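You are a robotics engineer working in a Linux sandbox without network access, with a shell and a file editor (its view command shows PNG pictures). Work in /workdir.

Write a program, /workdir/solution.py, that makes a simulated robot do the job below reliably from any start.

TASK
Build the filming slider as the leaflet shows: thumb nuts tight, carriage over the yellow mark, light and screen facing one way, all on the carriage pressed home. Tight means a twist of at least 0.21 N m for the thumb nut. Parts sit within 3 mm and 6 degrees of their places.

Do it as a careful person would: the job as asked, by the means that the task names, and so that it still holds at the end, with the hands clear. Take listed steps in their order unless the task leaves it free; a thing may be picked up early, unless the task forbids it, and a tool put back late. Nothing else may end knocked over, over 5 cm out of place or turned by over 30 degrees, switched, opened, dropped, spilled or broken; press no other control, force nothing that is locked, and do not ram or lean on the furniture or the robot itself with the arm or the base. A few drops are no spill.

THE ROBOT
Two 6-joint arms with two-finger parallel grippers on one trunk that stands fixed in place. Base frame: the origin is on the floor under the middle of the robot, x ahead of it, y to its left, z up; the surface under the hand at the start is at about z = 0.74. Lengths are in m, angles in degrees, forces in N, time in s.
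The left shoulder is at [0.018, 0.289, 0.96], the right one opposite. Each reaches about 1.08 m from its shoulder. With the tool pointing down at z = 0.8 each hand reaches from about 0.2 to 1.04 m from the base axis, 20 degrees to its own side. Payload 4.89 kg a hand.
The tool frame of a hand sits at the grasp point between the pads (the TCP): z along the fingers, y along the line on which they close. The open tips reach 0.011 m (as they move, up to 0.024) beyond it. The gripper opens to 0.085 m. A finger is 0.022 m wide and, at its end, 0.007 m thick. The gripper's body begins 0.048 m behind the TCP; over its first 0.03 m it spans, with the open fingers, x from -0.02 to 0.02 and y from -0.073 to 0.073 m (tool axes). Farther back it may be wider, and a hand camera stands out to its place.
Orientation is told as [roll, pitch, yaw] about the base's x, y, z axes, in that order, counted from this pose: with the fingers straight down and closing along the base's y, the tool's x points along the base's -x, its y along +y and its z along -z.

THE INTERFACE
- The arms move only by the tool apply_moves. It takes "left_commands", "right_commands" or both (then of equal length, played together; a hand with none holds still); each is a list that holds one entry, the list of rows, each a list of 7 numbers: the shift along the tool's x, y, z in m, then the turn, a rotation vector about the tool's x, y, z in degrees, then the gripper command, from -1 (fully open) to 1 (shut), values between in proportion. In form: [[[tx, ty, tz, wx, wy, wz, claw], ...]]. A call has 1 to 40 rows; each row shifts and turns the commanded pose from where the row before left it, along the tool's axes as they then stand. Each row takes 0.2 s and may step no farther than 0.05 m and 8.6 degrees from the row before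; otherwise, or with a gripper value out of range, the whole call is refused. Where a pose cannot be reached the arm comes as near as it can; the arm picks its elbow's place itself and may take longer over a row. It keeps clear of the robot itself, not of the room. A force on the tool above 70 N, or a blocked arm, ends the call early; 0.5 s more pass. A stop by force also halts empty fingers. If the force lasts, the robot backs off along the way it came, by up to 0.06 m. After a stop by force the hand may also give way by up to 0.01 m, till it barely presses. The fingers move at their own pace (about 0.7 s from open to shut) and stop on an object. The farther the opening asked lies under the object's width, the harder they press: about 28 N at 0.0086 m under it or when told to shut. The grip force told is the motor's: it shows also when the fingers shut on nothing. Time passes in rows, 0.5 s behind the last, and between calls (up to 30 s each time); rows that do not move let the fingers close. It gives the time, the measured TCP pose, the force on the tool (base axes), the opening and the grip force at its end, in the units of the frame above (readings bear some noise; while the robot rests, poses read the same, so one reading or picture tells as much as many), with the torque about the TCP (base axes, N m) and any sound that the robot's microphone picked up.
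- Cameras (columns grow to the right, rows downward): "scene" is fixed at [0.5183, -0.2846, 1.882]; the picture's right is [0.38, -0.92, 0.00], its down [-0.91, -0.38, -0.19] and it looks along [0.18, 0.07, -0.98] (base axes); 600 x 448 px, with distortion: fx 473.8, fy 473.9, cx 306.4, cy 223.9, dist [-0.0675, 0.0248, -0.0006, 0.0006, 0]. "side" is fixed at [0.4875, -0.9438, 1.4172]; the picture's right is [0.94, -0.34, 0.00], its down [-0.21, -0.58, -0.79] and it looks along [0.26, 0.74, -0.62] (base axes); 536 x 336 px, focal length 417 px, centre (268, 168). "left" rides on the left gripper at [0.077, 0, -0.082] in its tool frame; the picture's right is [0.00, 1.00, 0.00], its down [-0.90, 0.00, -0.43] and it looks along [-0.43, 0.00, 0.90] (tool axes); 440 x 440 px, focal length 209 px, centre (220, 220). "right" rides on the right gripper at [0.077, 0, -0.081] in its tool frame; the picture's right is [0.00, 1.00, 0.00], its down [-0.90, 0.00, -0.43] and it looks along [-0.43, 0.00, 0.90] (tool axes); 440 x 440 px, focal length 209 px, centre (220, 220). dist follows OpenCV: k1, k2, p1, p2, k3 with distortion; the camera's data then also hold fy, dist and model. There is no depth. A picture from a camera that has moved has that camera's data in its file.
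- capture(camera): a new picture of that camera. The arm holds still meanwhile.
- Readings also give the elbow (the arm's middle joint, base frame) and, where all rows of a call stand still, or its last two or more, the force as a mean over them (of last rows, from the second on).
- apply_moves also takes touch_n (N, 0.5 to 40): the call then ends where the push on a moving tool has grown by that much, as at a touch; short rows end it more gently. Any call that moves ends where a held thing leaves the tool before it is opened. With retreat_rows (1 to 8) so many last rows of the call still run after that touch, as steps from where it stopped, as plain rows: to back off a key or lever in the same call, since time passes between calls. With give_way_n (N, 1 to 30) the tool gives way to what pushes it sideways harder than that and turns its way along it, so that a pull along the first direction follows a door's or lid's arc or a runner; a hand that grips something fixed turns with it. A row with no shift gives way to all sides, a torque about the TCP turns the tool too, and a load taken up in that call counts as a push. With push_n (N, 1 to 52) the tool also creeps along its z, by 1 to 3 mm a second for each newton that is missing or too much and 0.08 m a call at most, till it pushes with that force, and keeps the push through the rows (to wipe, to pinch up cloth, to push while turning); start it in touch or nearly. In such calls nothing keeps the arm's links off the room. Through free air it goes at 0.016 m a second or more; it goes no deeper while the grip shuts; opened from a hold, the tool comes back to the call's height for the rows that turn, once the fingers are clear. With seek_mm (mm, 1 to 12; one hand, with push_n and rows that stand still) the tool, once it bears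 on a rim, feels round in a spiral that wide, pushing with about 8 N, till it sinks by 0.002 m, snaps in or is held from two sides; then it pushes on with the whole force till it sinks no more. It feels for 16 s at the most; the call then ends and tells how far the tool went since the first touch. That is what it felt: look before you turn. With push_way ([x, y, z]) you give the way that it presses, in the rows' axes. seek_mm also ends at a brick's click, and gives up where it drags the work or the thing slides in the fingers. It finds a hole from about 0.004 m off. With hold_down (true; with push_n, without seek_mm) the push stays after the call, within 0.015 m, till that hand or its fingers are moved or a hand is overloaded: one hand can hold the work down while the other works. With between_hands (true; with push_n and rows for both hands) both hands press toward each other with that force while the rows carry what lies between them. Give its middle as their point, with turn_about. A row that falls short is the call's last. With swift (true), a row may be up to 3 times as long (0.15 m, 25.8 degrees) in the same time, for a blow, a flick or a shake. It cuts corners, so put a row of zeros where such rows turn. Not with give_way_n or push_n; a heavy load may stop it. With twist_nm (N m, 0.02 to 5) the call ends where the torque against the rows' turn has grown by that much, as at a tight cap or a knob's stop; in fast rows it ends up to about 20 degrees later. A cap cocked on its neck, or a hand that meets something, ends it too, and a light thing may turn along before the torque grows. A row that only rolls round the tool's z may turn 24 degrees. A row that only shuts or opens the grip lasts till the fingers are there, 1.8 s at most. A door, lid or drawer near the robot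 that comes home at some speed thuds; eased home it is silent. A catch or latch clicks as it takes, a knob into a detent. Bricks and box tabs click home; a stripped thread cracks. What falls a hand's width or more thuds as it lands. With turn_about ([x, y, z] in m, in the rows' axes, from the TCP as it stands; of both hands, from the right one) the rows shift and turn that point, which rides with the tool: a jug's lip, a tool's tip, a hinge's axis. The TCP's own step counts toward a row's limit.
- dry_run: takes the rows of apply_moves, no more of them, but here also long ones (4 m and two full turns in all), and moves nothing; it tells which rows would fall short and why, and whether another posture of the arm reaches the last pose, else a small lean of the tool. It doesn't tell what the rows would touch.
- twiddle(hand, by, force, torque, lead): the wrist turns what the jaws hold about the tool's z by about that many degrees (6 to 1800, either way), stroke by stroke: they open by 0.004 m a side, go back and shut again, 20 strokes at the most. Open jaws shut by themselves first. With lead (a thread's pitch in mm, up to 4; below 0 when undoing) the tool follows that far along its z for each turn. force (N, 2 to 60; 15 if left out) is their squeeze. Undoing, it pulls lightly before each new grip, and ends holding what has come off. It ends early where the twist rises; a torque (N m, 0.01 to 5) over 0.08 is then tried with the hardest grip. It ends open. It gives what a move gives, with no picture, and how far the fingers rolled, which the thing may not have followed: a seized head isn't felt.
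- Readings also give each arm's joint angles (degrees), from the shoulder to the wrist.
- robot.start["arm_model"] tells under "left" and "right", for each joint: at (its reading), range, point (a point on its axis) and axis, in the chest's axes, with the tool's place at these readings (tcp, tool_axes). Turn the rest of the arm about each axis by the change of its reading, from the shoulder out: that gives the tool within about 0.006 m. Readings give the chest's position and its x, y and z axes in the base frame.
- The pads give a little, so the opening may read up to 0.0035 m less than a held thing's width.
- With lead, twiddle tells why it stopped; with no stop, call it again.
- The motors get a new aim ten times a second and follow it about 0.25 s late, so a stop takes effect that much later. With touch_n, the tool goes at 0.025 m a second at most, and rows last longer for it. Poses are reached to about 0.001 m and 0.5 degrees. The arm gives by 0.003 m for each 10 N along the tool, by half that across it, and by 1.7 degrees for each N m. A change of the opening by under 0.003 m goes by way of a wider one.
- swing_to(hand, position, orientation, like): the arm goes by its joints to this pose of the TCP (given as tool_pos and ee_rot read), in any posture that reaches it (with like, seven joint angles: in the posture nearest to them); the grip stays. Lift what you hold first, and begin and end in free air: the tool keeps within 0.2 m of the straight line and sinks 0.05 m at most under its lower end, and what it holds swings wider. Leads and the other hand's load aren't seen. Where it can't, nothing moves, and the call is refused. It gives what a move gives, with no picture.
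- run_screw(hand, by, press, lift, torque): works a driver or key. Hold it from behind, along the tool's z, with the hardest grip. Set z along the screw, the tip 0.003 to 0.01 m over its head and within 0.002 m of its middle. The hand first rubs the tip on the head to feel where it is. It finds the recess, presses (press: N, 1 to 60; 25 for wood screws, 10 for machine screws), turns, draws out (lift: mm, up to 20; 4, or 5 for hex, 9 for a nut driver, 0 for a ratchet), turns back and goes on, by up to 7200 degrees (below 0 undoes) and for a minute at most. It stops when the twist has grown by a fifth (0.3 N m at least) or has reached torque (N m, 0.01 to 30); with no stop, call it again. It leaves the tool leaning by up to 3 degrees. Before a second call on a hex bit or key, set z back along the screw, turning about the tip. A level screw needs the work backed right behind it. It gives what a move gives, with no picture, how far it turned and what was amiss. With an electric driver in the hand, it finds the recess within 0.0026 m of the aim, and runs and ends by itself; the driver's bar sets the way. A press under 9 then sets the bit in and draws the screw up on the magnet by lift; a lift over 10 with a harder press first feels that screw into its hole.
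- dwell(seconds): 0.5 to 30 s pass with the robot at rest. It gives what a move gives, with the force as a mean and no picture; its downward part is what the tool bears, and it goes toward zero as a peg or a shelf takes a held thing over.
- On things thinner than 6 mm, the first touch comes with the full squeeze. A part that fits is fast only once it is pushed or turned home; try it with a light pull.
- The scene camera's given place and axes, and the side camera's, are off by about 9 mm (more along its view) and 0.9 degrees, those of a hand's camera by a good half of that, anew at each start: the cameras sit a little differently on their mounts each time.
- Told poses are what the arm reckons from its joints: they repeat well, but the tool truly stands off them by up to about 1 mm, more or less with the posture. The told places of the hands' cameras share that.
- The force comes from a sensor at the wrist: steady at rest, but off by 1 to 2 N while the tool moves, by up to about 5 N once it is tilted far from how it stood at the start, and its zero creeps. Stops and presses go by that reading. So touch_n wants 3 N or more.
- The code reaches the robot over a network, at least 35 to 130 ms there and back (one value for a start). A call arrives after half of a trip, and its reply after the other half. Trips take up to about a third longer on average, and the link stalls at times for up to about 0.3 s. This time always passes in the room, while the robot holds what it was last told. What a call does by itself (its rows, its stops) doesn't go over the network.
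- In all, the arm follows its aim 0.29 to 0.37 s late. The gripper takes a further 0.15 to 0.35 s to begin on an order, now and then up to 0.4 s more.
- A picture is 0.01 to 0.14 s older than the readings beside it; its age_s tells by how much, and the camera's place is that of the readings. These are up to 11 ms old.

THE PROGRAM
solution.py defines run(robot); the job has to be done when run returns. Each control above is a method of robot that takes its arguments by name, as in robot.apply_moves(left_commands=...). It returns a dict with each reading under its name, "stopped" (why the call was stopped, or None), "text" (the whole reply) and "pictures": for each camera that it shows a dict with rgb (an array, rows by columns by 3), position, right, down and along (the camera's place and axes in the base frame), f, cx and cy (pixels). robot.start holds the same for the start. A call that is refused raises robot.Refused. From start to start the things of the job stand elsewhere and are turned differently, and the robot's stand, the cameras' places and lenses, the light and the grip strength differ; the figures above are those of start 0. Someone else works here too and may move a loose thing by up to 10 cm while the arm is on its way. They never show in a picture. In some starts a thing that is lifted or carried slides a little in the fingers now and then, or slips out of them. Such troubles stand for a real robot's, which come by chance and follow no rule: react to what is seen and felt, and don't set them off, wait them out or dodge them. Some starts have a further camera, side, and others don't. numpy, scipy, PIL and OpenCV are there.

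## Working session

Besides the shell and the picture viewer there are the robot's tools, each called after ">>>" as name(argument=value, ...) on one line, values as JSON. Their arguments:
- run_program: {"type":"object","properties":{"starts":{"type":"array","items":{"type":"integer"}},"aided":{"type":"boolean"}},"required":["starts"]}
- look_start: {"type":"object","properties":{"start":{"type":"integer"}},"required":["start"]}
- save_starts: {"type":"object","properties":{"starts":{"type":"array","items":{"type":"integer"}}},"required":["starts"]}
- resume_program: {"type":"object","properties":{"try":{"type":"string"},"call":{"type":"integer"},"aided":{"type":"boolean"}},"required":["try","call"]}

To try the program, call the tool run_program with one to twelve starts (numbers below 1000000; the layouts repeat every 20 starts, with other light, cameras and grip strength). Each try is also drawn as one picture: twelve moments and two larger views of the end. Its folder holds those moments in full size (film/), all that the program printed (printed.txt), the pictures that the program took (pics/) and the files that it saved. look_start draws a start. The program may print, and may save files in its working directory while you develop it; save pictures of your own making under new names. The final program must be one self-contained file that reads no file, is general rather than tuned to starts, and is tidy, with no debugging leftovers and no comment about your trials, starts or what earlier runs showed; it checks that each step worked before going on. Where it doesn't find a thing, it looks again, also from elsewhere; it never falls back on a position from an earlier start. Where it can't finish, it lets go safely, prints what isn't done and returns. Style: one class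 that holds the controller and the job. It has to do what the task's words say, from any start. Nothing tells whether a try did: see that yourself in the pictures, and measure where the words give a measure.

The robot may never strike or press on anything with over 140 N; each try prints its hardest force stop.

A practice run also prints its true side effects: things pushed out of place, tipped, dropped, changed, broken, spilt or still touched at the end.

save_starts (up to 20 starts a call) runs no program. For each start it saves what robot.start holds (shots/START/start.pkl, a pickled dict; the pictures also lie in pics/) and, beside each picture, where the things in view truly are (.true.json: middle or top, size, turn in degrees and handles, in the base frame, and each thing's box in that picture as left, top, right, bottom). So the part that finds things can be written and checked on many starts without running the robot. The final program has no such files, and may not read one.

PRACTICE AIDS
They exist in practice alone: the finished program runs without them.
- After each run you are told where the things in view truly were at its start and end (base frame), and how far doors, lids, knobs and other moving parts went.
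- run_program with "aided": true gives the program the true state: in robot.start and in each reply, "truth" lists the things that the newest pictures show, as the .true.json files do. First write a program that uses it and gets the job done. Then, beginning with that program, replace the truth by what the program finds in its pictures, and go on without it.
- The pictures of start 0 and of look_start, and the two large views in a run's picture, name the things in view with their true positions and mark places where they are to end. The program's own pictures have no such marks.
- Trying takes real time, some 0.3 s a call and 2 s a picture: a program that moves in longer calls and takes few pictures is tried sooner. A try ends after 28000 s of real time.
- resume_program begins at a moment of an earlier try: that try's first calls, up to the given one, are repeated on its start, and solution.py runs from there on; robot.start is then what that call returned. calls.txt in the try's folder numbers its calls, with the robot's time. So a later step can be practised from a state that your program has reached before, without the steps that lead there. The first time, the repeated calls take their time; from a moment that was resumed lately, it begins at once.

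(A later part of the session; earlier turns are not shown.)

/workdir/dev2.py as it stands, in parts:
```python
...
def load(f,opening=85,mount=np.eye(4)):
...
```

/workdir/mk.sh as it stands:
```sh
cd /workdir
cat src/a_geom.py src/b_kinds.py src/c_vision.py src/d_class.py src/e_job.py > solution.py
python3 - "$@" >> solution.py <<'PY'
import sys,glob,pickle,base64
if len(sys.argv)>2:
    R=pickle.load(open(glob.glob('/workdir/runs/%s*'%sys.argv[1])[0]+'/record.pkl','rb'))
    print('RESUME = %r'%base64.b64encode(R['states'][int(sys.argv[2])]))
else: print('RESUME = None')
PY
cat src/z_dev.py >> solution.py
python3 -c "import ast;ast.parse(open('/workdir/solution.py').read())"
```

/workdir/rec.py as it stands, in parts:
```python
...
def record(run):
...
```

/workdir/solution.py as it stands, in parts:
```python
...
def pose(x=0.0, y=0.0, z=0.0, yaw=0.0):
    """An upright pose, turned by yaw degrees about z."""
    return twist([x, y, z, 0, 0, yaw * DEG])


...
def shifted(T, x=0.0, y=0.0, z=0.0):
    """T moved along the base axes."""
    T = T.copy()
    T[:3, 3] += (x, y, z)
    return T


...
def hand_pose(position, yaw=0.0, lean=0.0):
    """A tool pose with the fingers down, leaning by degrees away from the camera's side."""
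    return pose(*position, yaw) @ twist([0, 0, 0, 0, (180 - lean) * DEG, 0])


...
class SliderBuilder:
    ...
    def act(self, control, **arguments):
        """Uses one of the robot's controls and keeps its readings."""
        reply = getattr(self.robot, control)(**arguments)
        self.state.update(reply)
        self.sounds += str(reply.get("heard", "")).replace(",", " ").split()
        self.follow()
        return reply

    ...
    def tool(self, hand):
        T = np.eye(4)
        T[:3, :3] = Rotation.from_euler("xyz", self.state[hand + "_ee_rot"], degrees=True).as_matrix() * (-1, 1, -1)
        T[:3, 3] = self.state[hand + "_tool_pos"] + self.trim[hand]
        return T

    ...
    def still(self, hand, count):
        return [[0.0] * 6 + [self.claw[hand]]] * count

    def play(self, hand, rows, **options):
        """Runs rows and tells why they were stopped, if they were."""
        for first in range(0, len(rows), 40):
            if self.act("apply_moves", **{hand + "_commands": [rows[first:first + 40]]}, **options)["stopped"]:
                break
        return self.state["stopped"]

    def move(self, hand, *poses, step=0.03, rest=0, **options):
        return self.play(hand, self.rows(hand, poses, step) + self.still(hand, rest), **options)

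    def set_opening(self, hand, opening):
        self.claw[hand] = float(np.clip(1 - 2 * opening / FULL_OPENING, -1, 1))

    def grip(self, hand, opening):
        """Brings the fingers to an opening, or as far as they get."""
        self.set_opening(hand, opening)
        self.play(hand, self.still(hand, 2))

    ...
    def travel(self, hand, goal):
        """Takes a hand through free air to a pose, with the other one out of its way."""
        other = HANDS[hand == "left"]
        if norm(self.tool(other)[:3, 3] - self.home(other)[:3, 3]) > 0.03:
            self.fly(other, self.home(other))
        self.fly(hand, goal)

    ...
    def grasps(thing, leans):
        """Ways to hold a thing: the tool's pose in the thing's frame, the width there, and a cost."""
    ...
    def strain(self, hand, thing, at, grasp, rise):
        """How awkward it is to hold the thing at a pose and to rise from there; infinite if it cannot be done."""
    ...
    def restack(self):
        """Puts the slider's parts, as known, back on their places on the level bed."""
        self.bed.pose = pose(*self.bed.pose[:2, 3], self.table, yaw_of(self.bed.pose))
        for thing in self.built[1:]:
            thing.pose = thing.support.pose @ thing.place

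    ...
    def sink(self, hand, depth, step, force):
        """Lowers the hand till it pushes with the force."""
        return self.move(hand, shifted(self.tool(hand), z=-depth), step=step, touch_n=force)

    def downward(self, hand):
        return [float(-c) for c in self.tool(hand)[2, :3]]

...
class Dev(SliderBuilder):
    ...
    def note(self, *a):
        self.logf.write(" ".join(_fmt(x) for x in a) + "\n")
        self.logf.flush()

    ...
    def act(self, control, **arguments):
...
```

>>> resume_program(try="011_start2", call=335)

```text
start 2: the program ran to its end; ended at 1135 s after 125 calls; force stops 0; side effects: none; picture: runs/012_start2/film.png
truly, at the start (base frame, m): slider bed middle [0.586, -0.146, 0.77], turned -89.0 degrees; rail saddle middle [0.5, 0.282, 0.75], turned 161.0 degrees; carbon rail middle [0.409, -0.206, 0.751], turned -82.0 degrees; rail clamp middle [0.558, -0.436, 0.746], turned 169.0 degrees; rail saddle middle [0.523, 0.149, 0.75], turned -69.0 degrees; carbon rail middle [0.449, -0.201, 0.751], turned -82.0 degrees; rail clamp middle [0.457, -0.477, 0.746], turned 72.0 degrees; slider carriage middle [0.879, 0.083, 0.755], turned -86.0 degrees; phone middle [0.701, -0.481, 0.779], turned -72.0 degrees; thumb nut middle [0.742, 0.18, 0.748], turned 11.0 degrees; thumb nut middle [0.606, -0.524, 0.748], turned 108.0 degrees; riser block middle [0.468, 0.035, 0.758], turned 61.0 degrees; phone cradle middle [0.533, -0.631, 0.791], turned -166.0 degrees; top bar middle [0.722, -0.187, 0.751], turned 92.0 degrees; mini light panel middle [0.722, -0.017, 0.766], turned 3.0 degrees; microphone middle [0.712, 0.088, 0.768], turned 129.0 degrees
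truly, at the end (base frame, m): slider bed middle [0.586, -0.146, 0.77], turned -90.0 degrees; rail saddle middle [0.586, 0.009, 0.763], turned 90.0 degrees; carbon rail middle [0.559, -0.145, 0.772], turned -90.0 degrees; rail clamp middle [0.588, -0.3, 0.781], turned -90.0 degrees; rail saddle middle [0.588, -0.3, 0.763], turned -90.0 degrees; carbon rail middle [0.615, -0.144, 0.772], turned -90.0 degrees; rail clamp middle [0.586, 0.009, 0.781], turned 90.0 degrees; slider carriage middle [0.588, -0.145, 0.786], turned -90.0 degrees; phone middle [0.588, -0.145, 0.867], turned 90.0 degrees; thumb nut middle [0.585, 0.009, 0.796], turned -127.0 degrees; thumb nut middle [0.587, -0.301, 0.796], turned 21.0 degrees; riser block middle [0.588, -0.145, 0.807], turned 90.0 degrees; phone cradle middle [0.588, -0.145, 0.864], turned -90.0 degrees; top bar middle [0.588, -0.145, 0.916], turned 90.0 degrees; mini light panel middle [0.588, -0.18, 0.943], turned 90.0 degrees; microphone middle [0.588, -0.11, 0.944], turned 120.0 degrees
built 16 calls 460 cpu 17
```

```bash
cd /workdir; ls runs | tail -2; cut -c1-190 runs/012*/log.txt | grep -v '^hold\|^sight\|^match\|look' | head -120
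```

```text
011_start2
012_start2
CHECKPOINT 335
STEP phone right (-71.95 -2.091e-12) 2.852
   #336 906.0 apply r 13  (0.6749 -0.4904 0.9588) F (-0.1 -0.4 -0.3) T (0.05 0 0) w 0.0851 0 
facing 0.5799
   #338 910.3 apply r 16  (0.6999 -0.48 0.9092) F (-0.4 0.1 -0.2) T (0 -0.06 0.01) w 0.0851 0.2 
   #340 912.4 apply r 6  (0.7006 -0.4793 0.8496) F (0.1 0.2 -0.4) T (0 0.03 0) w 0.0188 0 
   #342 913.5 apply r 1  (0.7006 -0.4803 0.8444) F (0.2 -0.1 -0.6) T (0.03 0.04 -0.01) w 0.0188 0 
   #343 915.5 apply r 6 {'touch_n': 7} (0.7015 -0.4794 0.8154) F (-0.1 0.2 -0.3) T (0.01 -0.01 0.03) w 0.0188 0.1 
   #344 916.4 apply r 1  (0.7012 -0.4804 0.8155) F (0.4 0 -0.3) T (0.01 0.07 0.02) w 0.0188 0 
   #345 918.2 apply r 2  (0.7011 -0.4805 0.8154) F (-0.6 -0.1 -0.4) T (-0.04 0.06 -0.01) w 0.0079 42.5 
grasped 0.0079 [-0.02 1.28 0.00 | -0.00 -0.00 0.16] [-0.53 0.85 -0.37 | -0.10 0.00 0.01]
   #347 920.1 apply r 5  (0.7008 -0.4803 0.8497) F (0.2 0.3 -2.4) T (-0.01 0.03 0) w 0.0079 43 
   #348 926.5 apply r 28  (0.5886 -0.1457 1.017) F (0 -0.3 -2.7) T (0.06 -0.01 0) w 0.0079 43.2 
   #349 928.2 apply r 5  (0.5883 -0.1446 1.004) F (-0.3 -0.2 -2.2) T (0.04 -0.05 0.03) w 0.0079 42.8 
bed [0.18 0.22 -0.26 | -0.15 0.07 -0.08]
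tower [-0.52 0.48 30.58 | -0.03 0.21 179.76]
support [0.00 -0.08 0.01 | -0.00 0.00 -0.09]
hover [0.66 1.01 101.00 | -0.17 -0.04 0.40]
   #351 930.7 apply r 5  (0.5882 -0.1452 0.9928) F (-0.3 0.2 -2.1) T (-0.01 -0.04 0.02) w 0.0079 42.6 
bed [0.11 -0.14 -0.21 | -0.14 0.07 0.01]
tower [-0.49 0.39 30.58 | -0.02 -0.04 -179.94]
support [0.02 -0.10 0.02 | 0.02 -0.02 -0.10]
hover [0.17 0.65 90.04 | -0.06 0.01 0.11]
   #353 932.7 apply r 3  (0.5887 -0.1453 0.9904) F (0.1 0.2 -2) T (-0.02 0.01 0.02) w 0.0079 42.9 
near [0.19 0.77 87.65 | 0.44 -0.09 0.11]
   #354 933.8 apply r 2  (0.5887 -0.1451 0.9889) F (0.1 -0.1 -2.2) T (0.03 0.03 0) w 0.0079 42.9 
near [0.27 0.14 86.15 | -0.07 0.01 -0.39]
   #355 942.6 apply r 40 {'touch_n': 4} (0.5884 -0.1453 0.9094) F (-0.1 0.1 -2.3) T (0.01 0.01 0.03) w 0.0079 42.8 
down1 [-0.06 0.19 6.65 | -0.07 0.01 -0.39]
   #356 946.2 apply r 18 {'touch_n': 4} (0.5884 -0.1456 0.9032) F (0.1 -0.2 -0.3) T (0.01 -0.01 0.01) w 0.0079 43 stopped in row 15 (right hand): the force on the tool changed by as mu
down [-0.50 0.17 0.45 | -0.06 0.11 -0.39] ()
   #357 948.2 apply r 21 {'touch_n': 7} (0.5885 -0.1455 0.9032) F (0.1 -0.1 0.4) T (-0.03 0 0) w 0.0079 42.2 stopped in row 8 (right hand): the force on the tool changed by as muc
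pressed 7 [-0.40 0.07 0.45 | -0.06 0.11 -0.39] ()
   #358 951.0 apply r 21 {'touch_n': 11} (0.5886 -0.1455 0.9032) F (-0.4 0 0.1) T (-0.03 -0.07 0.02) w 0.0079 43.3 stopped in row 11 (right hand): the force on the tool changed by as mu
pressed 11 [-0.40 -0.03 0.45 | -0.06 0.11 -0.39] ()
   #359 954.3 apply r 21 {'touch_n': 16} (0.5887 -0.1454 0.9032) F (-0.4 -0.2 0.8) T (-0.03 0.04 0.05) w 0.0079 42.6 stopped in row 14 (right hand): the force on the tool changed by as mu
pressed 16 [-0.30 -0.13 0.45 | -0.06 0.11 -0.29] ()
   #360 958.2 apply r 21 {'touch_n': 22} (0.5888 -0.145 0.903) F (-0.4 -0.1 1) T (-0.04 0.03 0.04) w 0.0079 42.8 stopped in row 17 (right hand): the force on the tool changed by as mu
      >  (heard: pop)
pressed 22 [0.10 -0.24 0.25 | -0.06 0.11 -0.29] (pop)
   #361 959.8 apply r 2  (0.5887 -0.145 0.9027) F (0 0.3 -0.8) T (-0.01 0 0) w 0.0195 0 
   #362 962.3 apply r 9  (0.5883 -0.1453 0.9853) F (-0.1 -0.2 -0.4) T (0.03 -0.01 -0.01) w 0.0195 0 
   #363 964.4 apply r 3  (0.5889 -0.1454 1.026) F (0.1 0 -1) T (0.03 0.03 -0.01) w 0.0851 0.1 
bed [0.14 0.36 -0.33 | -0.23 -0.01 -0.04]
tower [-0.53 0.42 30.63 | -0.02 0.18 -179.98]
support [0.05 -0.08 0.02 | -0.06 -0.03 0.06]
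placed phone [-0.31 0.08 -0.18 | 0.08 1.06 -0.20] (0.9906 99) (pop)
CHECKPOINT 364
STEP bar right (91.84 -1.597e-13) 3.357
   #365 968.2 apply r 12  (0.7222 -0.1876 0.8578) F (0.2 -0.1 -0.4) T (0.03 0.02 0) w 0.0851 0.1 
   #367 970.5 apply r 7  (0.7213 -0.1882 0.7971) F (0.1 0.2 0.1) T (-0.01 0.02 0.01) w 0.0353 0 
   #369 971.9 apply r 1  (0.7215 -0.1883 0.7931) F (0.2 -0.3 -0.3) T (0.07 0.03 0) w 0.0353 0 
   #370 973.8 apply r 6 {'touch_n': 7} (0.7215 -0.1885 0.7642) F (0.2 0.1 -0.4) T (0.01 0.02 0.01) w 0.0353 0 
   #371 974.8 apply r 1  (0.7214 -0.1885 0.7641) F (-0.1 -0.2 -0.6) T (0.06 -0.01 0.01) w 0.0353 0.1 
   #372 976.5 apply r 2  (0.7214 -0.1885 0.7642) F (-0.3 0.3 0.4) T (-0.31 -0.02 -0.03) w 0.0241 42.7 
grasped 0.0241 [-0.13 0.79 -0.00 | -0.00 0.00 0.01] [0.18 0.61 0.63 | -0.00 0.00 0.06]
   #374 978.4 apply r 5  (0.7213 -0.1884 0.7996) F (0.2 0.1 -1.8) T (0.01 0.04 -0.01) w 0.0241 42.2 
   #375 981.7 apply r 12  (0.588 -0.1459 0.9683) F (0.3 -0.2 -1.6) T (0.06 0.05 0.01) w 0.0241 42.5 
   #376 983.4 apply r 5  (0.5882 -0.1459 0.9562) F (0.3 -0.2 -1.5) T (0.04 0.03 0.01) w 0.0241 42.5 
bed [0.08 -0.31 -0.18 | -0.04 0.01 0.09]
tower [-0.42 0.66 30.54 | 0.00 -0.09 -180.00]
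support [0.00 0.00 0.00 | 0.00 -0.00 -0.00]
hover [0.15 -0.31 27.93 | -0.29 -0.05 0.15]
   #378 985.6 apply r 5  (0.5876 -0.1456 0.9462) F (-0.3 -0.3 -1.1) T (0.07 -0.03 0.01) w 0.0241 43.1 
bed [-0.16 0.19 0.17 | -0.03 0.01 -0.07]
tower [-0.66 0.59 30.54 | -0.00 0.06 179.94]
support [0.00 -0.00 0.00 | -0.00 0.00 -0.00]
hover [-0.01 0.48 17.39 | 0.14 0.25 -0.22]
   #380 987.3 apply r 3  (0.5877 -0.1457 0.9434) F (0 -0.3 -1.4) T (0.08 0.01 0.02) w 0.0241 43 
near [-0.11 0.38 14.59 | 0.14 0.25 -0.22]
   #381 993.5 apply r 31 {'touch_n': 4} (0.5881 -0.1455 0.9295) F (0.2 -0.2 0) T (0.12 -0.05 0.01) w 0.0241 42.7 stopped in row 28 (right hand): the force on the tool changed by as mu
      >  (heard: snap)
down [0.13 -0.08 0.69 | 0.04 0.15 -0.22] (snap)
   #382 995.1 apply r 2  (0.5881 -0.1455 0.9295) F (0 0 -0.4) T (0.01 0.02 0) w 0.0353 0.1 
   #383 996.6 apply r 4  (0.5883 -0.1455 0.9644) F (0 0 -0.8) T (0.02 0.02 -0.01) w 0.0353 0.1 
   #384 998.7 apply r 3  (0.5881 -0.1456 1.004) F (0.1 -0.4 -1) T (0.07 0.03 0) w 0.0848 0 
bed [-0.03 0.05 -0.21 | -0.14 0.05 0.00]
tower [-0.67 0.47 30.68 | 0.04 -0.17 179.75]
support [-0.00 0.00 0.00 | -0.00 0.00 -0.00]
placed bar [0.01 0.06 -0.01 | 0.26 -0.25 -0.03] (0.94 258) (snap)
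CHECKPOINT 385
STEP light right (2.801 1.153e-12) 2.433
   #386 1002.3 apply r 10  (0.7229 -0.0433 0.9432) F (-0.2 0 -0.2) T (0.04 -0.02 0) w 0.0848 0 
facing 0.5144
   #388 1006.8 apply r 17  (0.7221 -0.0178 0.8869) F (0 -0.1 -0.5) T (0.04 0.01 0.01) w 0.0848 0.1 
   #390 1009.0 apply r 7  (0.722 -0.0169 0.8273) F (0 -0.1 -0.7) T (0.04 0 0.03) w 0.0333 0.1 
   #392 1010.2 apply r 1  (0.7232 -0.0172 0.8211) F (0.4 0 -0.3) T (0.03 0.06 0.02) w 0.0333 0.1 
   #393 1012.3 apply r 7 {'touch_n': 7} (0.7223 -0.0158 0.7908) F (0 -0.5 -0.1) T (0.1 0.01 0.01) w 0.0333 0 
   #394 1013.2 apply r 1  (0.7224 -0.0167 0.7909) F (0.4 -0.1 -0.4) T (0.03 0.07 0.01) w 0.0333 0 
   #395 1015.0 apply r 2  (0.7224 -0.0167 0.791) F (0 0.2 -0.1) T (0.04 -0.03 0.01) w 0.0221 42.9 
grasped 0.0221 [0.50 0.19 -0.00 | -0.00 0.00 0.43] [0.58 0.85 -0.36 | -0.00 0.00 0.71]
   #397 1016.9 apply r 5  (0.7222 -0.017 0.8258) F (0.5 0.1 -1.3) T (0.01 0.07 0) w 0.0221 42.8 
   #398 1021.5 apply r 19  (0.5869 -0.1811 1.007) F (0.2 0 -1) T (0.02 0.05 0.01) w 0.0221 43 
   #399 1023.2 apply r 5  (0.588 -0.1806 0.9958) F (0.1 0.1 -0.8) T (0 0.01 0.01) w 0.0221 43.1 
bed [-0.11 0.20 -0.17 | -0.01 0.01 -0.10]
tower [-0.67 0.35 30.54 | -0.01 -0.16 179.92]
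support [0.01 -0.02 -0.01 | 0.00 -0.00 -0.05]
hover [0.01 0.22 29.20 | 0.20 0.19 0.27]
   #401 1025.2 apply r 4  (0.5882 -0.1808 0.9857) F (-0.4 -0.2 -1.2) T (0.06 -0.06 0) w 0.0221 43.1 
bed [-0.04 0.21 -0.20 | -0.01 0.03 -0.04]
tower [-0.61 0.31 30.55 | -0.02 -0.12 179.88]
support [0.02 -0.02 -0.00 | 0.00 0.00 -0.03]
hover [-0.01 0.10 19.24 | 0.18 0.20 0.31]
   #403 1027.1 apply r 3  (0.5881 -0.1808 0.9825) F (0.1 -0.2 -0.7) T (0.06 0.02 0.01) w 0.0221 43 
near [0.45 0.19 16.05 | 0.18 -0.30 -0.19]
   #404 1028.2 apply r 2  (0.588 -0.1808 0.9824) F (-0.2 -0.3 -1) T (0.06 -0.03 0.01) w 0.0221 42.3 
near [0.45 -0.16 15.94 | -0.32 -0.29 -0.19]
   #405 1029.3 apply r 2  (0.5877 -0.1814 0.9802) F (0.3 0 -0.4) T (0.03 0.05 0.02) w 0.0221 43 
near [-0.61 0.15 13.74 | -0.32 0.21 -0.19]
   #406 1030.5 apply r 2  (0.589 -0.1808 0.9796) F (-0.1 -0.1 -1.2) T (0.04 0 0.02) w 0.0221 43.3 
near [-0.01 -0.60 13.15 | 0.28 0.20 0.31]
   #407 1036.2 apply r 29 {'touch_n': 4} (0.5883 -0.1804 0.967) F (-0.3 0.1 0.5) T (0.07 0 0.04) w 0.0221 42.8 stopped in row 26 (right hand): the force on the tool changed by as mu
      >  (heard: snap)
down [0.66 0.02 0.55 | 0.18 -0.10 0.41] (snap)
   #408 1037.7 apply r 2  (0.5883 -0.1816 0.9672) F (0.2 0.3 -0.5) T (-0.01 0.04 0.01) w 0.0327 0 
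   #409 1039.9 apply r 7  (0.5885 -0.1812 1.03) F (-0.2 0 -1) T (0.01 -0.02 0) w 0.0327 0.1 
   #410 1041.4 apply r 4  (0.5883 -0.1812 1.071) F (0.2 0.2 -1) T (-0.02 0.03 0) w 0.0851 0 
bed [0.09 -0.23 -0.27 | -0.12 -0.05 0.17]
tower [-0.36 0.39 30.60 | -0.23 -0.12 179.77]
support [-0.16 -0.05 -0.01 | 0.00 -0.00 0.01]
```

```bash
cd /workdir; cut -c1-190 runs/012*/log.txt | awk '/placed light/{f=1} f' | grep  '^down\|^pressed\|^placed\|^tower\|heard\|^STEP'; python3 rec.py 012_start2 $(python3 -c "
import pickle;R=pickle.load(open('/workdir/runs/012_start2/record.pkl','rb'));print(*[r['n'] for r in R['views'][-3:]])") N=520
```

```text
placed light [0.12 0.30 -0.12 | 0.27 0.43 -0.75] (0.9603 172) (snap)
STEP microphone right (20 1.112e-12) 1.568
tower [-0.59 0.40 30.66 | -0.15 0.15 -179.86]
tower [-0.74 0.20 30.67 | -0.15 0.06 -179.82]
      >  (heard: snap)
down [0.44 0.14 0.15 | 0.01 0.03 0.18] (snap)
tower [-0.74 0.28 30.70 | -0.03 -0.08 179.96]
placed microphone [0.37 0.33 0.01 | 0.53 -0.95 0.02] (0.8768 152) (snap)
STEP windscreen left (-9.891e-26 -8.19e-14) 1.257
tower [-0.88 0.31 30.66 | 0.12 -0.14 179.91]
tower [-0.93 0.31 30.64 | 0.08 -0.13 179.91]
down1 [-0.04 -0.15 8.00 | -0.03 -0.26 0.08]
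      >  (heard: snap)
down [0.08 -0.36 0.00 | 0.07 -0.16 0.09] (snap)
tower [-1.00 0.52 30.65 | 0.08 -0.22 179.86]
placed windscreen [-0.19 0.08 0.53 | -0.06 -0.02 -0.00] (0.9768 102) (snap)Traceback (most recent call last):
  File "/workdir/rec.py", line 26, in <module>
    R=record(a[0]); ims=[]
  File "/workdir/rec.py", line 10, in record
    assert len(files)==len(R['views']),(len(files),len(R['views']))
           ^^^^^^^^^^^^^^^^^^^^^^^^^^^
AssertionError: (33, 32)
```

View /workdir/runs/012_start2/film.png

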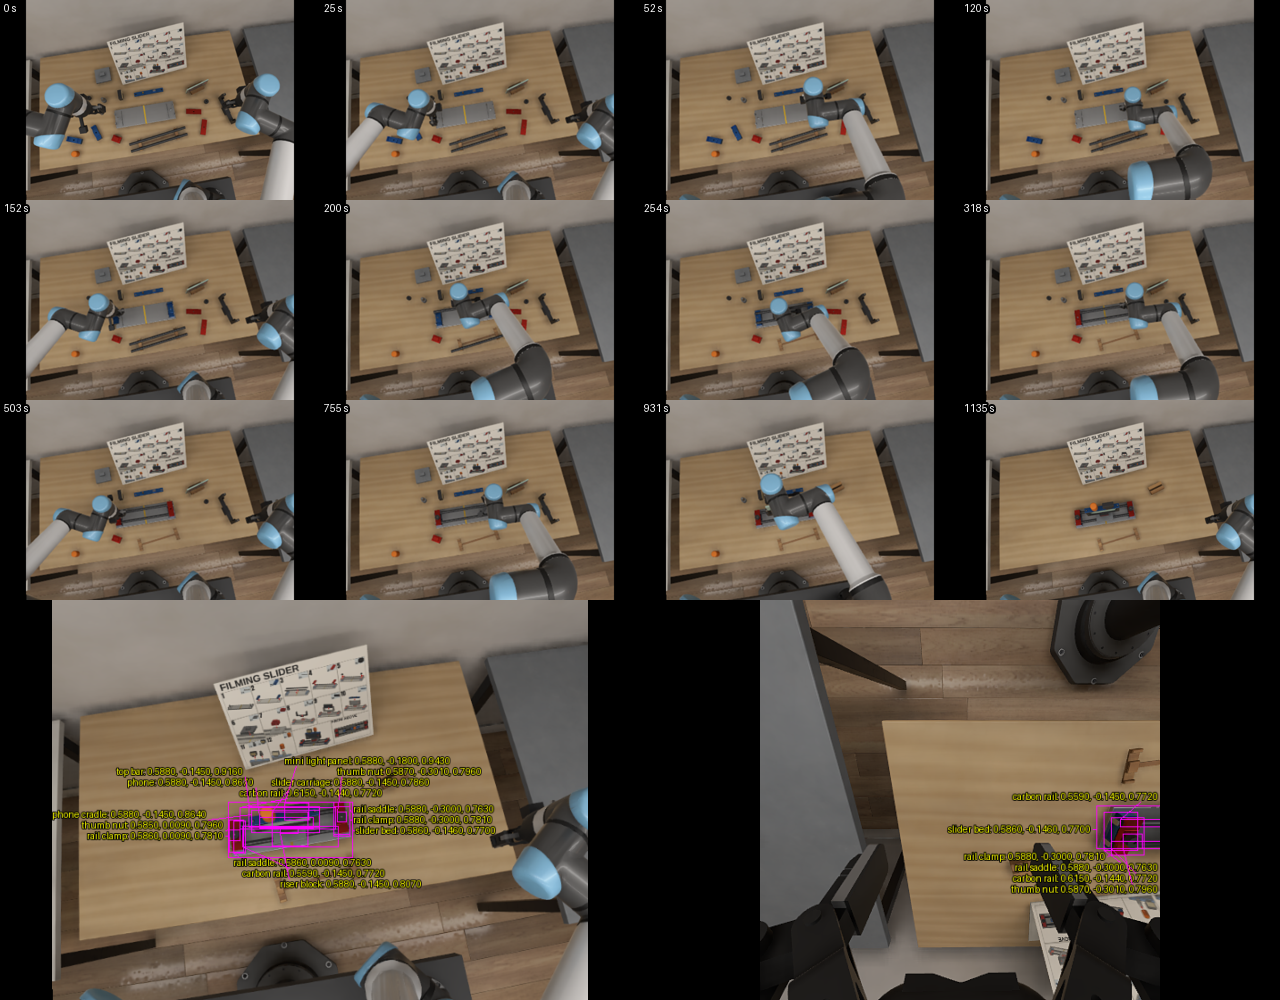

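```bash
cd /workdir && sed -i 's/    assert len(files)==len(R\[.views.\]),.*/    files=files[-len(R["views"]):]/' rec.py && sh mk.sh 011_start2 335 && cat >> solution.py <<'EOF'


def experiment(self):
    hand = "right"
    self.restack()
    cradle = self.built[-1]
    grasp = min(self.grasps(cradle, (0,)), key=lambda g: self.strain(hand, cradle, cradle.pose, g, 0.1))
    T = cradle.pose @ grasp.pose
    def take():
        self.travel(hand, shifted(T, z=0.13))
        self.set_opening(hand, 0.047)
        self.move(hand, shifted(T, z=0.02), step=0.01)
        self.move(hand, T, step=0.004)
        self.move(hand, T)
        self.grip(hand, 0)
    def weigh(tag):
        self.sounds = []
        f0 = self.act("dwell", seconds=1)[hand + "_contact_force"]
        self.move(hand, shifted(self.tool(hand), z=0.005), step=0.001)
        f1 = self.act("dwell", seconds=1)[hand + "_contact_force"]
        self.note("X weigh", tag, f0, f1, self.sounds)
        self.sounds = []
        self.sink(hand, 0.009, 0.0006, 4)
        self.note("X back", self.sounds)
    def leave():
        self.grip(hand, 0.047)
        self.move(hand, shifted(T, z=0.13), step=0.01)
    def poke(x, forces, until):
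        P = cradle.pose @ pose(yaw=0 if (inv(cradle.pose) @ T)[0, 0] < 0 else 180) @ hand_pose([x, 0, 0.019 + 0.024])
        self.set_opening(hand, 0)
        self.move(hand, shifted(P, z=0.1), step=0.01, rest=3)
        self.move(hand, shifted(P, z=0.004), step=0.01)
        for f in forces:
            self.sounds = []
            self.sink(hand, 0.018, 0.0006, f)
            self.note("X poke", x, f, self.sounds)
            if until in self.sounds:
                break
        self.move(hand, shifted(P, z=0.1), step=0.01)
    take(); weigh("fresh"); leave()
    poke(0, (10, 16, 22, 28, 35), "pop")
    poke(0.035, (6, 9, 12, 15, 18, 22, 26, 32), "pop")
    poke(0, (4, 7, 11, 16, 22), "snap")
    take(); weigh("after")
    for d in (0.004, -0.004):
        self.move(hand, shifted(self.tool(hand), *(d * self.bed.pose[:3, 0])), step=0.0005)
        self.note("X slide", self.act("dwell", seconds=0.5)[hand + "_contact_force"], self.sounds)
    leave()
Dev.build = experiment
EOF
```

```text
(no output)
```

>>> resume_program(try="011_start2", call=335)

```text
start 2: the program ran to its end; ended at 1019 s after 47 calls; force stops 0; side effects: none; picture: runs/013_start2/film.png
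truly, at the start (base frame, m): slider bed middle [0.586, -0.146, 0.77], turned -89.0 degrees; rail saddle middle [0.5, 0.282, 0.75], turned 161.0 degrees; carbon rail middle [0.409, -0.206, 0.751], turned -82.0 degrees; rail clamp middle [0.558, -0.436, 0.746], turned 169.0 degrees; rail saddle middle [0.523, 0.149, 0.75], turned -69.0 degrees; carbon rail middle [0.449, -0.201, 0.751], turned -82.0 degrees; rail clamp middle [0.457, -0.477, 0.746], turned 72.0 degrees; slider carriage middle [0.879, 0.083, 0.755], turned -86.0 degrees; phone middle [0.701, -0.481, 0.779], turned -72.0 degrees; thumb nut middle [0.742, 0.18, 0.748], turned 11.0 degrees; thumb nut middle [0.606, -0.524, 0.748], turned 108.0 degrees; riser block middle [0.468, 0.035, 0.758], turned 61.0 degrees; phone cradle middle [0.533, -0.631, 0.791], turned -166.0 degrees; top bar middle [0.722, -0.187, 0.751], turned 92.0 degrees; mini light panel middle [0.722, -0.017, 0.766], turned 3.0 degrees; microphone middle [0.712, 0.088, 0.768], turned 129.0 degrees
truly, at the end (base frame, m): slider bed middle [0.586, -0.146, 0.77], turned -90.0 degrees; rail saddle middle [0.586, 0.009, 0.763], turned 90.0 degrees; carbon rail middle [0.559, -0.145, 0.772], turned -90.0 degrees; rail clamp middle [0.588, -0.3, 0.781], turned -90.0 degrees; rail saddle middle [0.588, -0.3, 0.763], turned -90.0 degrees; carbon rail middle [0.615, -0.144, 0.772], turned -90.0 degrees; rail clamp middle [0.586, 0.009, 0.781], turned 90.0 degrees; slider carriage middle [0.587, -0.145, 0.786], turned -90.0 degrees; phone middle [0.701, -0.481, 0.779], turned -72.0 degrees; thumb nut middle [0.585, 0.009, 0.796], turned -127.0 degrees; thumb nut middle [0.587, -0.301, 0.796], turned 21.0 degrees; riser block middle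 [0.587, -0.144, 0.807], turned 90.0 degrees; phone cradle middle [0.587, -0.144, 0.864], turned -90.0 degrees; top bar middle [0.722, -0.187, 0.751], turned 92.0 degrees; mini light panel middle [0.722, -0.017, 0.766], turned 3.0 degrees; microphone middle [0.712, 0.088, 0.768], turned 129.0 degrees
built 11 calls 382 cpu 0
```

```bash
cd /workdir; grep '^X\|heard' runs/013*/log.txt
```

```text
X weigh fresh (0.7 0.4 -0.4) (-0.2 0.6 -5.9) ()
X back ()
X poke 0 10 ()
X poke 0 16 ()
X poke 0 22 ()
X poke 0 28 ()
X poke 0 35 ()
X poke 0.035 6 ()
      >  (heard: pop)
X poke 0.035 9 (pop)
X poke 0 4 ()
X poke 0 7 ()
X poke 0 11 ()
X poke 0 16 ()
X poke 0 22 ()
X weigh after (-0.3 0.1 -0.8) (0 0 -3.3) ()
X back ()
X slide (0.7 1.5 -0.9) ()
X slide (-0.2 0.3 -0.8) ()
```

```bash
cd /workdir && grep -A8 "^grasped" runs/011_start2/log.txt | grep '^grasped\|apply' | grep -A1 grasped | cut -c1-110 | tail -25; python3 - <<'EOF'
s=open('solution.py').read()
a=s.index('    take(); weigh("fresh")'); b=s.index('Dev.build = experiment')
s=s[:a]+'''    def reseat(lift):
        self.sounds = []
        f0 = self.act("dwell", seconds=0.5)[hand + "_contact_force"]
        self.move(hand, shifted(self.tool(hand), z=lift), step=0.002)
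        f1 = self.act("dwell", seconds=0.5)[hand + "_contact_force"]
        self.move(hand, shifted(self.tool(hand), z=-lift + 0.002), step=0.001, touch_n=4)
        for k in range(16):
            self.play(hand, [[0, 0, 0.0003, 0, 0, 0, 1.0]] + self.still(hand, 2)) if 0 else self.play(hand, [[*(0.0003 * np.array(self.downward(hand))), 0, 0, 0, 1.0]] + self.still(hand, 2))
            F = self.state[hand + "_contact_force"]
            self.note("X reseat", lift, f0[2], f1[2], self.tool(hand)[2, 3] * 1000 - 800, F, self.sounds)
            if "snap" in self.sounds or F[2] > 7:
                break
        self.move(hand, shifted(self.tool(hand), z=0.0003 * 3))
        return "snap" in self.sounds
    poke(0.035, (6, 7, 8, 9, 12, 15), "pop")
    take()
    for lift in (0.008, 0.014, 0.024):
        if reseat(lift):
            break
    weigh("after")
    leave()
    poke(-0.035, (6, 7, 8, 9, 12, 15), "pop")
    poke(-0.035, (9, 12, 15, 20), "pop")
    poke(0.035, (4, 6), "snap")
'''+s[b:]
open('solution.py','w').write(s)
EOF
```

```text
   #227 566.8 apply r 5  (0.6063 -0.5249 0.8032) F (-0.4 -0.2 -0.9) T (0.05 -0.04 0) w 0.0281 42.8 
--
grasped 0.0201 [-0.01 0.63 -0.00 | -0.00 0.00 0.09] [0.04 0.40 -0.37 | 0.30 -0.20 0.18]
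   #259 780.0 apply l 5  (0.8775 0.0823 0.8178) F (0 0.1 -2.8) T (-0.02 -0.01 -0.01) w 0.0201 42.6 
--
grasped 0.036 [0.25 0.12 0.00 | -0.00 0.00 0.08] [-0.26 -0.13 0.72 | -0.20 -0.00 -0.15]
   #287 829.9 apply r 5  (0.4679 0.0343 0.8022) F (0.1 0 -1.9) T (0 0.01 -0.01) w 0.036 42.3 
--
grasped 0.036 [-0.25 0.63 -0.00 | -0.00 0.00 -0.07] [0.40 -0.21 0.65 | 0.10 -0.20 -0.08]
   #316 873.5 apply r 5  (0.5261 -0.6322 0.8009) F (-0.1 0.2 -2.4) T (-0.01 0.03 0) w 0.036 42.9 
--
grasped 0.0079 [-0.07 0.07 -0.00 | -0.00 0.00 0.27] [-0.82 0.32 0.83 | 0.00 0.00 0.59]
   #347 920.3 apply r 5  (0.701 -0.4816 0.85) F (0.2 0.2 -2.5) T (0 0.03 -0.01) w 0.0079 42.9 
--
grasped 0.0241 [0.05 -0.95 0.01 | -0.00 -0.00 0.02] [-0.24 0.50 -3.16 | 0.30 0.40 0.07]
   #373 963.8 apply r 5  (0.7206 -0.1881 0.7964) F (0.3 -0.2 -2) T (0.05 0.04 0) w 0.0241 42.6 
--
grasped 0.0221 [0.12 0.39 -0.00 | -0.00 0.00 0.46] [0.81 -0.08 0.04 | 0.00 0.10 0.17]
   #406 1019.9 apply r 5  (0.7217 -0.0172 0.8264) F (-0.2 0 -1.8) T (0.01 -0.04 0.01) w 0.0221 42.6 
--
grasped 0.0182 [0.56 -0.84 0.01 | -0.00 0.00 -0.00] [1.03 0.27 0.02 | 0.41 0.04 0.10]
   #433 1063.3 apply r 5  (0.7121 0.0878 0.8296) F (-0.1 0 -1.5) T (0.03 -0.01 -0.01) w 0.0182 43.3 
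--
grasped 0.034 [0.04 0.30 0.01 | -0.00 0.00 0.00] [0.01 -0.45 -0.16 | -0.40 -0.00 -0.10]
   #459 1108.9 apply l 5  (0.4204 0.2756 0.8112) F (-0.7 0.3 -0.4) T (-0.06 -0.1 0) w 0.034 24.6 
```

>>> resume_program(try="011_start2", call=335)

```text
start 2: the program ran to its end; ended at 1085 s after 100 calls; force stops 0; side effects: none; picture: runs/014_start2/film.png
truly, at the start (base frame, m): slider bed middle [0.586, -0.146, 0.77], turned -89.0 degrees; rail saddle middle [0.5, 0.282, 0.75], turned 161.0 degrees; carbon rail middle [0.409, -0.206, 0.751], turned -82.0 degrees; rail clamp middle [0.558, -0.436, 0.746], turned 169.0 degrees; rail saddle middle [0.523, 0.149, 0.75], turned -69.0 degrees; carbon rail middle [0.449, -0.201, 0.751], turned -82.0 degrees; rail clamp middle [0.457, -0.477, 0.746], turned 72.0 degrees; slider carriage middle [0.879, 0.083, 0.755], turned -86.0 degrees; phone middle [0.701, -0.481, 0.779], turned -72.0 degrees; thumb nut middle [0.742, 0.18, 0.748], turned 11.0 degrees; thumb nut middle [0.606, -0.524, 0.748], turned 108.0 degrees; riser block middle [0.468, 0.035, 0.758], turned 61.0 degrees; phone cradle middle [0.533, -0.631, 0.791], turned -166.0 degrees; top bar middle [0.722, -0.187, 0.751], turned 92.0 degrees; mini light panel middle [0.722, -0.017, 0.766], turned 3.0 degrees; microphone middle [0.712, 0.088, 0.768], turned 129.0 degrees
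truly, at the end (base frame, m): slider bed middle [0.586, -0.146, 0.77], turned -90.0 degrees; rail saddle middle [0.586, 0.009, 0.763], turned 90.0 degrees; carbon rail middle [0.559, -0.145, 0.772], turned -90.0 degrees; rail clamp middle [0.588, -0.3, 0.781], turned -90.0 degrees; rail saddle middle [0.588, -0.3, 0.763], turned -90.0 degrees; carbon rail middle [0.615, -0.144, 0.772], turned -90.0 degrees; rail clamp middle [0.586, 0.009, 0.781], turned 90.0 degrees; slider carriage middle [0.588, -0.147, 0.786], turned -89.0 degrees; phone middle [0.701, -0.481, 0.779], turned -72.0 degrees; thumb nut middle [0.585, 0.009, 0.796], turned -127.0 degrees; thumb nut middle [0.587, -0.301, 0.796], turned 21.0 degrees; riser block middle [0.589, -0.147, 0.807], turned 91.0 degrees; phone cradle middle [0.589, -0.147, 0.864], turned -89.0 degrees; top bar middle [0.722, -0.187, 0.751], turned 92.0 degrees; mini light panel middle [0.722, -0.017, 0.766], turned 3.0 degrees; microphone middle [0.712, 0.088, 0.768], turned 129.0 degrees
built 11 calls 435 cpu 1
```

```bash
cd /workdir; grep '^X' runs/014*/log.txt
```

```text
X poke 0.035 6 ()
X poke 0.035 7 (pop)
X reseat 0.008 -0.3 -3.6 41.7 (-0.2 0.8 -2.8) ()
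X reseat 0.008 -0.3 -3.6 41 (0.1 0.7 -3.1) ()
X reseat 0.008 -0.3 -3.6 41 (-0.3 0.5 -3) ()
X reseat 0.008 -0.3 -3.6 40.8 (-0.2 0.5 -1.4) ()
X reseat 0.008 -0.3 -3.6 40.8 (0 0.6 -1.3) ()
X reseat 0.008 -0.3 -3.6 40.8 (0 0.6 -1.2) ()
X reseat 0.008 -0.3 -3.6 40.8 (0.1 0.7 -0.7) ()
X reseat 0.008 -0.3 -3.6 40.5 (0 0.4 1.6) ()
X reseat 0.008 -0.3 -3.6 40.3 (0.1 0.6 1.6) ()
X reseat 0.008 -0.3 -3.6 40.3 (-0.1 0.5 1.7) ()
X reseat 0.008 -0.3 -3.6 40.3 (0.1 0.6 1.4) ()
X reseat 0.008 -0.3 -3.6 39.3 (-1.1 -0.5 0.3) ()
X reseat 0.008 -0.3 -3.6 39.3 (-0.9 -0.2 1.9) ()
X reseat 0.008 -0.3 -3.6 39.3 (-0.9 -0.1 1.8) ()
X reseat 0.008 -0.3 -3.6 39.3 (-0.6 -0.4 2.1) ()
X reseat 0.008 -0.3 -3.6 39.3 (-1.4 -0.4 3.9) ()
X reseat 0.014 2 -3.5 40.3 (-0.3 0.3 1.6) ()
X reseat 0.014 2 -3.5 40.2 (0 0.5 1.3) ()
X reseat 0.014 2 -3.5 40.3 (0.2 0.4 1.4) ()
X reseat 0.014 2 -3.5 40.3 (-0.1 0.6 1.4) ()
X reseat 0.014 2 -3.5 39.3 (-1 -0.1 -0.5) ()
X reseat 0.014 2 -3.5 39.3 (-0.7 -0.1 1.8) ()
X reseat 0.014 2 -3.5 39.3 (-0.7 0.1 1.7) ()
X reseat 0.014 2 -3.5 39.3 (-0.8 0.2 1.8) ()
X reseat 0.014 2 -3.5 39.3 (-0.4 2.3 4) ()
X reseat 0.014 2 -3.5 39.3 (-1 1.7 4.4) ()
X reseat 0.014 2 -3.5 39.3 (-0.9 1.6 4) ()
X reseat 0.014 2 -3.5 39.3 (-0.8 1.6 4.1) ()
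X reseat 0.014 2 -3.5 39.3 (-1.9 -0.7 6.9) ()
X reseat 0.014 2 -3.5 39.3 (-1.6 -0.7 6.5) ()
X reseat 0.014 2 -3.5 39.3 (-1.8 -0.3 6.8) ()
X reseat 0.014 2 -3.5 39.3 (-1.9 2.1 8.8) ()
X reseat 0.024 6.4 -3.6 40.7 (0.1 0.4 -1.1) ()
X reseat 0.024 6.4 -3.6 40.7 (0.1 0.4 -1.3) ()
X reseat 0.024 6.4 -3.6 40.7 (0.2 0.3 -1.2) ()
X reseat 0.024 6.4 -3.6 40.3 (0 0.5 1.3) ()
X reseat 0.024 6.4 -3.6 40.3 (0.1 0.2 1.5) ()
X reseat 0.024 6.4 -3.6 40.3 (-0.1 0.3 1.3) ()
X reseat 0.024 6.4 -3.6 39.4 (-0.9 -0.3 -0.1) ()
X reseat 0.024 6.4 -3.6 39.4 (-0.8 -0.2 -0.2) ()
X reseat 0.024 6.4 -3.6 39.4 (-0.4 -0.3 1.9) ()
X reseat 0.024 6.4 -3.6 39.4 (-0.4 -0.3 2.1) ()
X reseat 0.024 6.4 -3.6 39.4 (-0.4 -0.1 2.1) ()
X reseat 0.024 6.4 -3.6 39.4 (0.3 1.9 4.2) ()
X reseat 0.024 6.4 -3.6 39.4 (-0.3 1.3 4.2) ()
X reseat 0.024 6.4 -3.6 39.4 (-0.2 1.4 4.4) ()
X reseat 0.024 6.4 -3.6 39.4 (-1.3 -1.5 6.9) ()
X reseat 0.024 6.4 -3.6 39.4 (-1.2 -0.6 6.7) ()
X weigh after (-1 -0.4 4.4) (-0.3 0.7 -2.8) ()
X back ()
X poke -0.035 6 ()
X poke -0.035 7 ()
X poke -0.035 8 ()
X poke -0.035 9 ()
X poke -0.035 12 ()
X poke -0.035 15 ()
X poke -0.035 9 ()
X poke -0.035 12 ()
X poke -0.035 15 ()
X poke -0.035 20 ()
X poke 0.035 4 ()
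X poke 0.035 6 ()
```

```bash
cd /workdir && python3 - <<'EOF'
s=open('solution.py').read()
a=s.index('    poke(0.035, (6, 7, 8, 9, 12, 15), "pop")'); b=s.index('Dev.build = experiment')
s=s[:a]+'''    def press(tag, forces=(4, 8, 14, 24)):
        for f in forces:
            self.sounds = []
            self.sink(hand, 0.014, 0.0006, f)
            self.note("X press", tag, f, self.tool(hand)[2, 3] * 1000 - 800, self.sounds)
            if "snap" in self.sounds:
                return True
    def updown(h):
        here = self.tool(hand)
        self.move(hand, shifted(here, z=h), step=0.004)
        self.note("X up", h, self.act("dwell", seconds=2)[hand + "_contact_force"])
        self.move(hand, shifted(here, z=0.016), step=0.004)
        self.move(hand, shifted(here, z=0.014), step=0.004)
        self.move(hand, shifted(here, z=0.003), step=0.002, touch_n=4)
    poke(0.035, (8, 12, 15), "pop")
    take()
    updown(0.05)
    ok = press("cradle held, 50 mm")
    if not ok:
        self.grip(hand, 0.047)
        self.move(hand, shifted(T, z=-0.014), step=0.004)
        self.grip(hand, 0)
        ok = press("riser held")
    if not ok:
        updown(0.05)
        ok = press("riser held, 50 mm")
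    weigh("after")
    leave()
    poke(0.035, (6, 8, 10, 12, 15), "pop")
'''+s[b:]
open('solution.py','w').write(s)
EOF
```

```text
(no output)
```

>>> resume_program(try="011_start2", call=335)

```text
start 2: the program ran to its end; ended at 1011 s after 45 calls; force stops 0; side effects: none; picture: runs/015_start2/film.png
truly, at the start (base frame, m): slider bed middle [0.586, -0.146, 0.77], turned -89.0 degrees; rail saddle middle [0.5, 0.282, 0.75], turned 161.0 degrees; carbon rail middle [0.409, -0.206, 0.751], turned -82.0 degrees; rail clamp middle [0.558, -0.436, 0.746], turned 169.0 degrees; rail saddle middle [0.523, 0.149, 0.75], turned -69.0 degrees; carbon rail middle [0.449, -0.201, 0.751], turned -82.0 degrees; rail clamp middle [0.457, -0.477, 0.746], turned 72.0 degrees; slider carriage middle [0.879, 0.083, 0.755], turned -86.0 degrees; phone middle [0.701, -0.481, 0.779], turned -72.0 degrees; thumb nut middle [0.742, 0.18, 0.748], turned 11.0 degrees; thumb nut middle [0.606, -0.524, 0.748], turned 108.0 degrees; riser block middle [0.468, 0.035, 0.758], turned 61.0 degrees; phone cradle middle [0.533, -0.631, 0.791], turned -166.0 degrees; top bar middle [0.722, -0.187, 0.751], turned 92.0 degrees; mini light panel middle [0.722, -0.017, 0.766], turned 3.0 degrees; microphone middle [0.712, 0.088, 0.768], turned 129.0 degrees
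truly, at the end (base frame, m): slider bed middle [0.586, -0.146, 0.77], turned -90.0 degrees; rail saddle middle [0.586, 0.009, 0.763], turned 90.0 degrees; carbon rail middle [0.559, -0.145, 0.772], turned -90.0 degrees; rail clamp middle [0.588, -0.3, 0.781], turned -90.0 degrees; rail saddle middle [0.588, -0.3, 0.763], turned -90.0 degrees; carbon rail middle [0.615, -0.144, 0.772], turned -90.0 degrees; rail clamp middle [0.586, 0.009, 0.781], turned 90.0 degrees; slider carriage middle [0.587, -0.143, 0.786], turned -90.0 degrees; phone middle [0.701, -0.481, 0.779], turned -72.0 degrees; thumb nut middle [0.585, 0.009, 0.796], turned -127.0 degrees; thumb nut middle [0.587, -0.301, 0.796], turned 21.0 degrees; riser block middle [0.587, -0.143, 0.807], turned 90.0 degrees; phone cradle middle [0.587, -0.143, 0.864], turned -90.0 degrees; top bar middle [0.722, -0.187, 0.751], turned 92.0 degrees; mini light panel middle [0.722, -0.017, 0.766], turned 3.0 degrees; microphone middle [0.712, 0.088, 0.768], turned 129.0 degrees
built 11 calls 380 cpu 0
```

```bash
cd /workdir; grep '^X\|heard' runs/015*/log.txt
```

```text
      >  (heard: pop)
X poke 0.035 8 (pop)
X up 0.05 (-0.4 0.1 -3.7)
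X press cradle held, 50 mm 4 40.5 ()
X press cradle held, 50 mm 8 39.5 ()
X press cradle held, 50 mm 14 39.5 ()
X press cradle held, 50 mm 24 39.5 ()
      >  (heard: snap)
X press riser held 4 24.4 ()
X press riser held 8 24.4 ()
X press riser held 14 24.4 ()
X press riser held 24 24.4 ()
X up 0.05 (0.2 0.4 -5.7)
X press riser held, 50 mm 4 24.5 ()
X press riser held, 50 mm 8 24.5 ()
X press riser held, 50 mm 14 24.5 ()
X press riser held, 50 mm 24 24.5 ()
X weigh after (-0.2 0.8 -3.4) (0 -0.1 -5.9) ()
X back ()
X poke 0.035 6 ()
      >  (heard: pop)
X poke 0.035 8 (pop)
```

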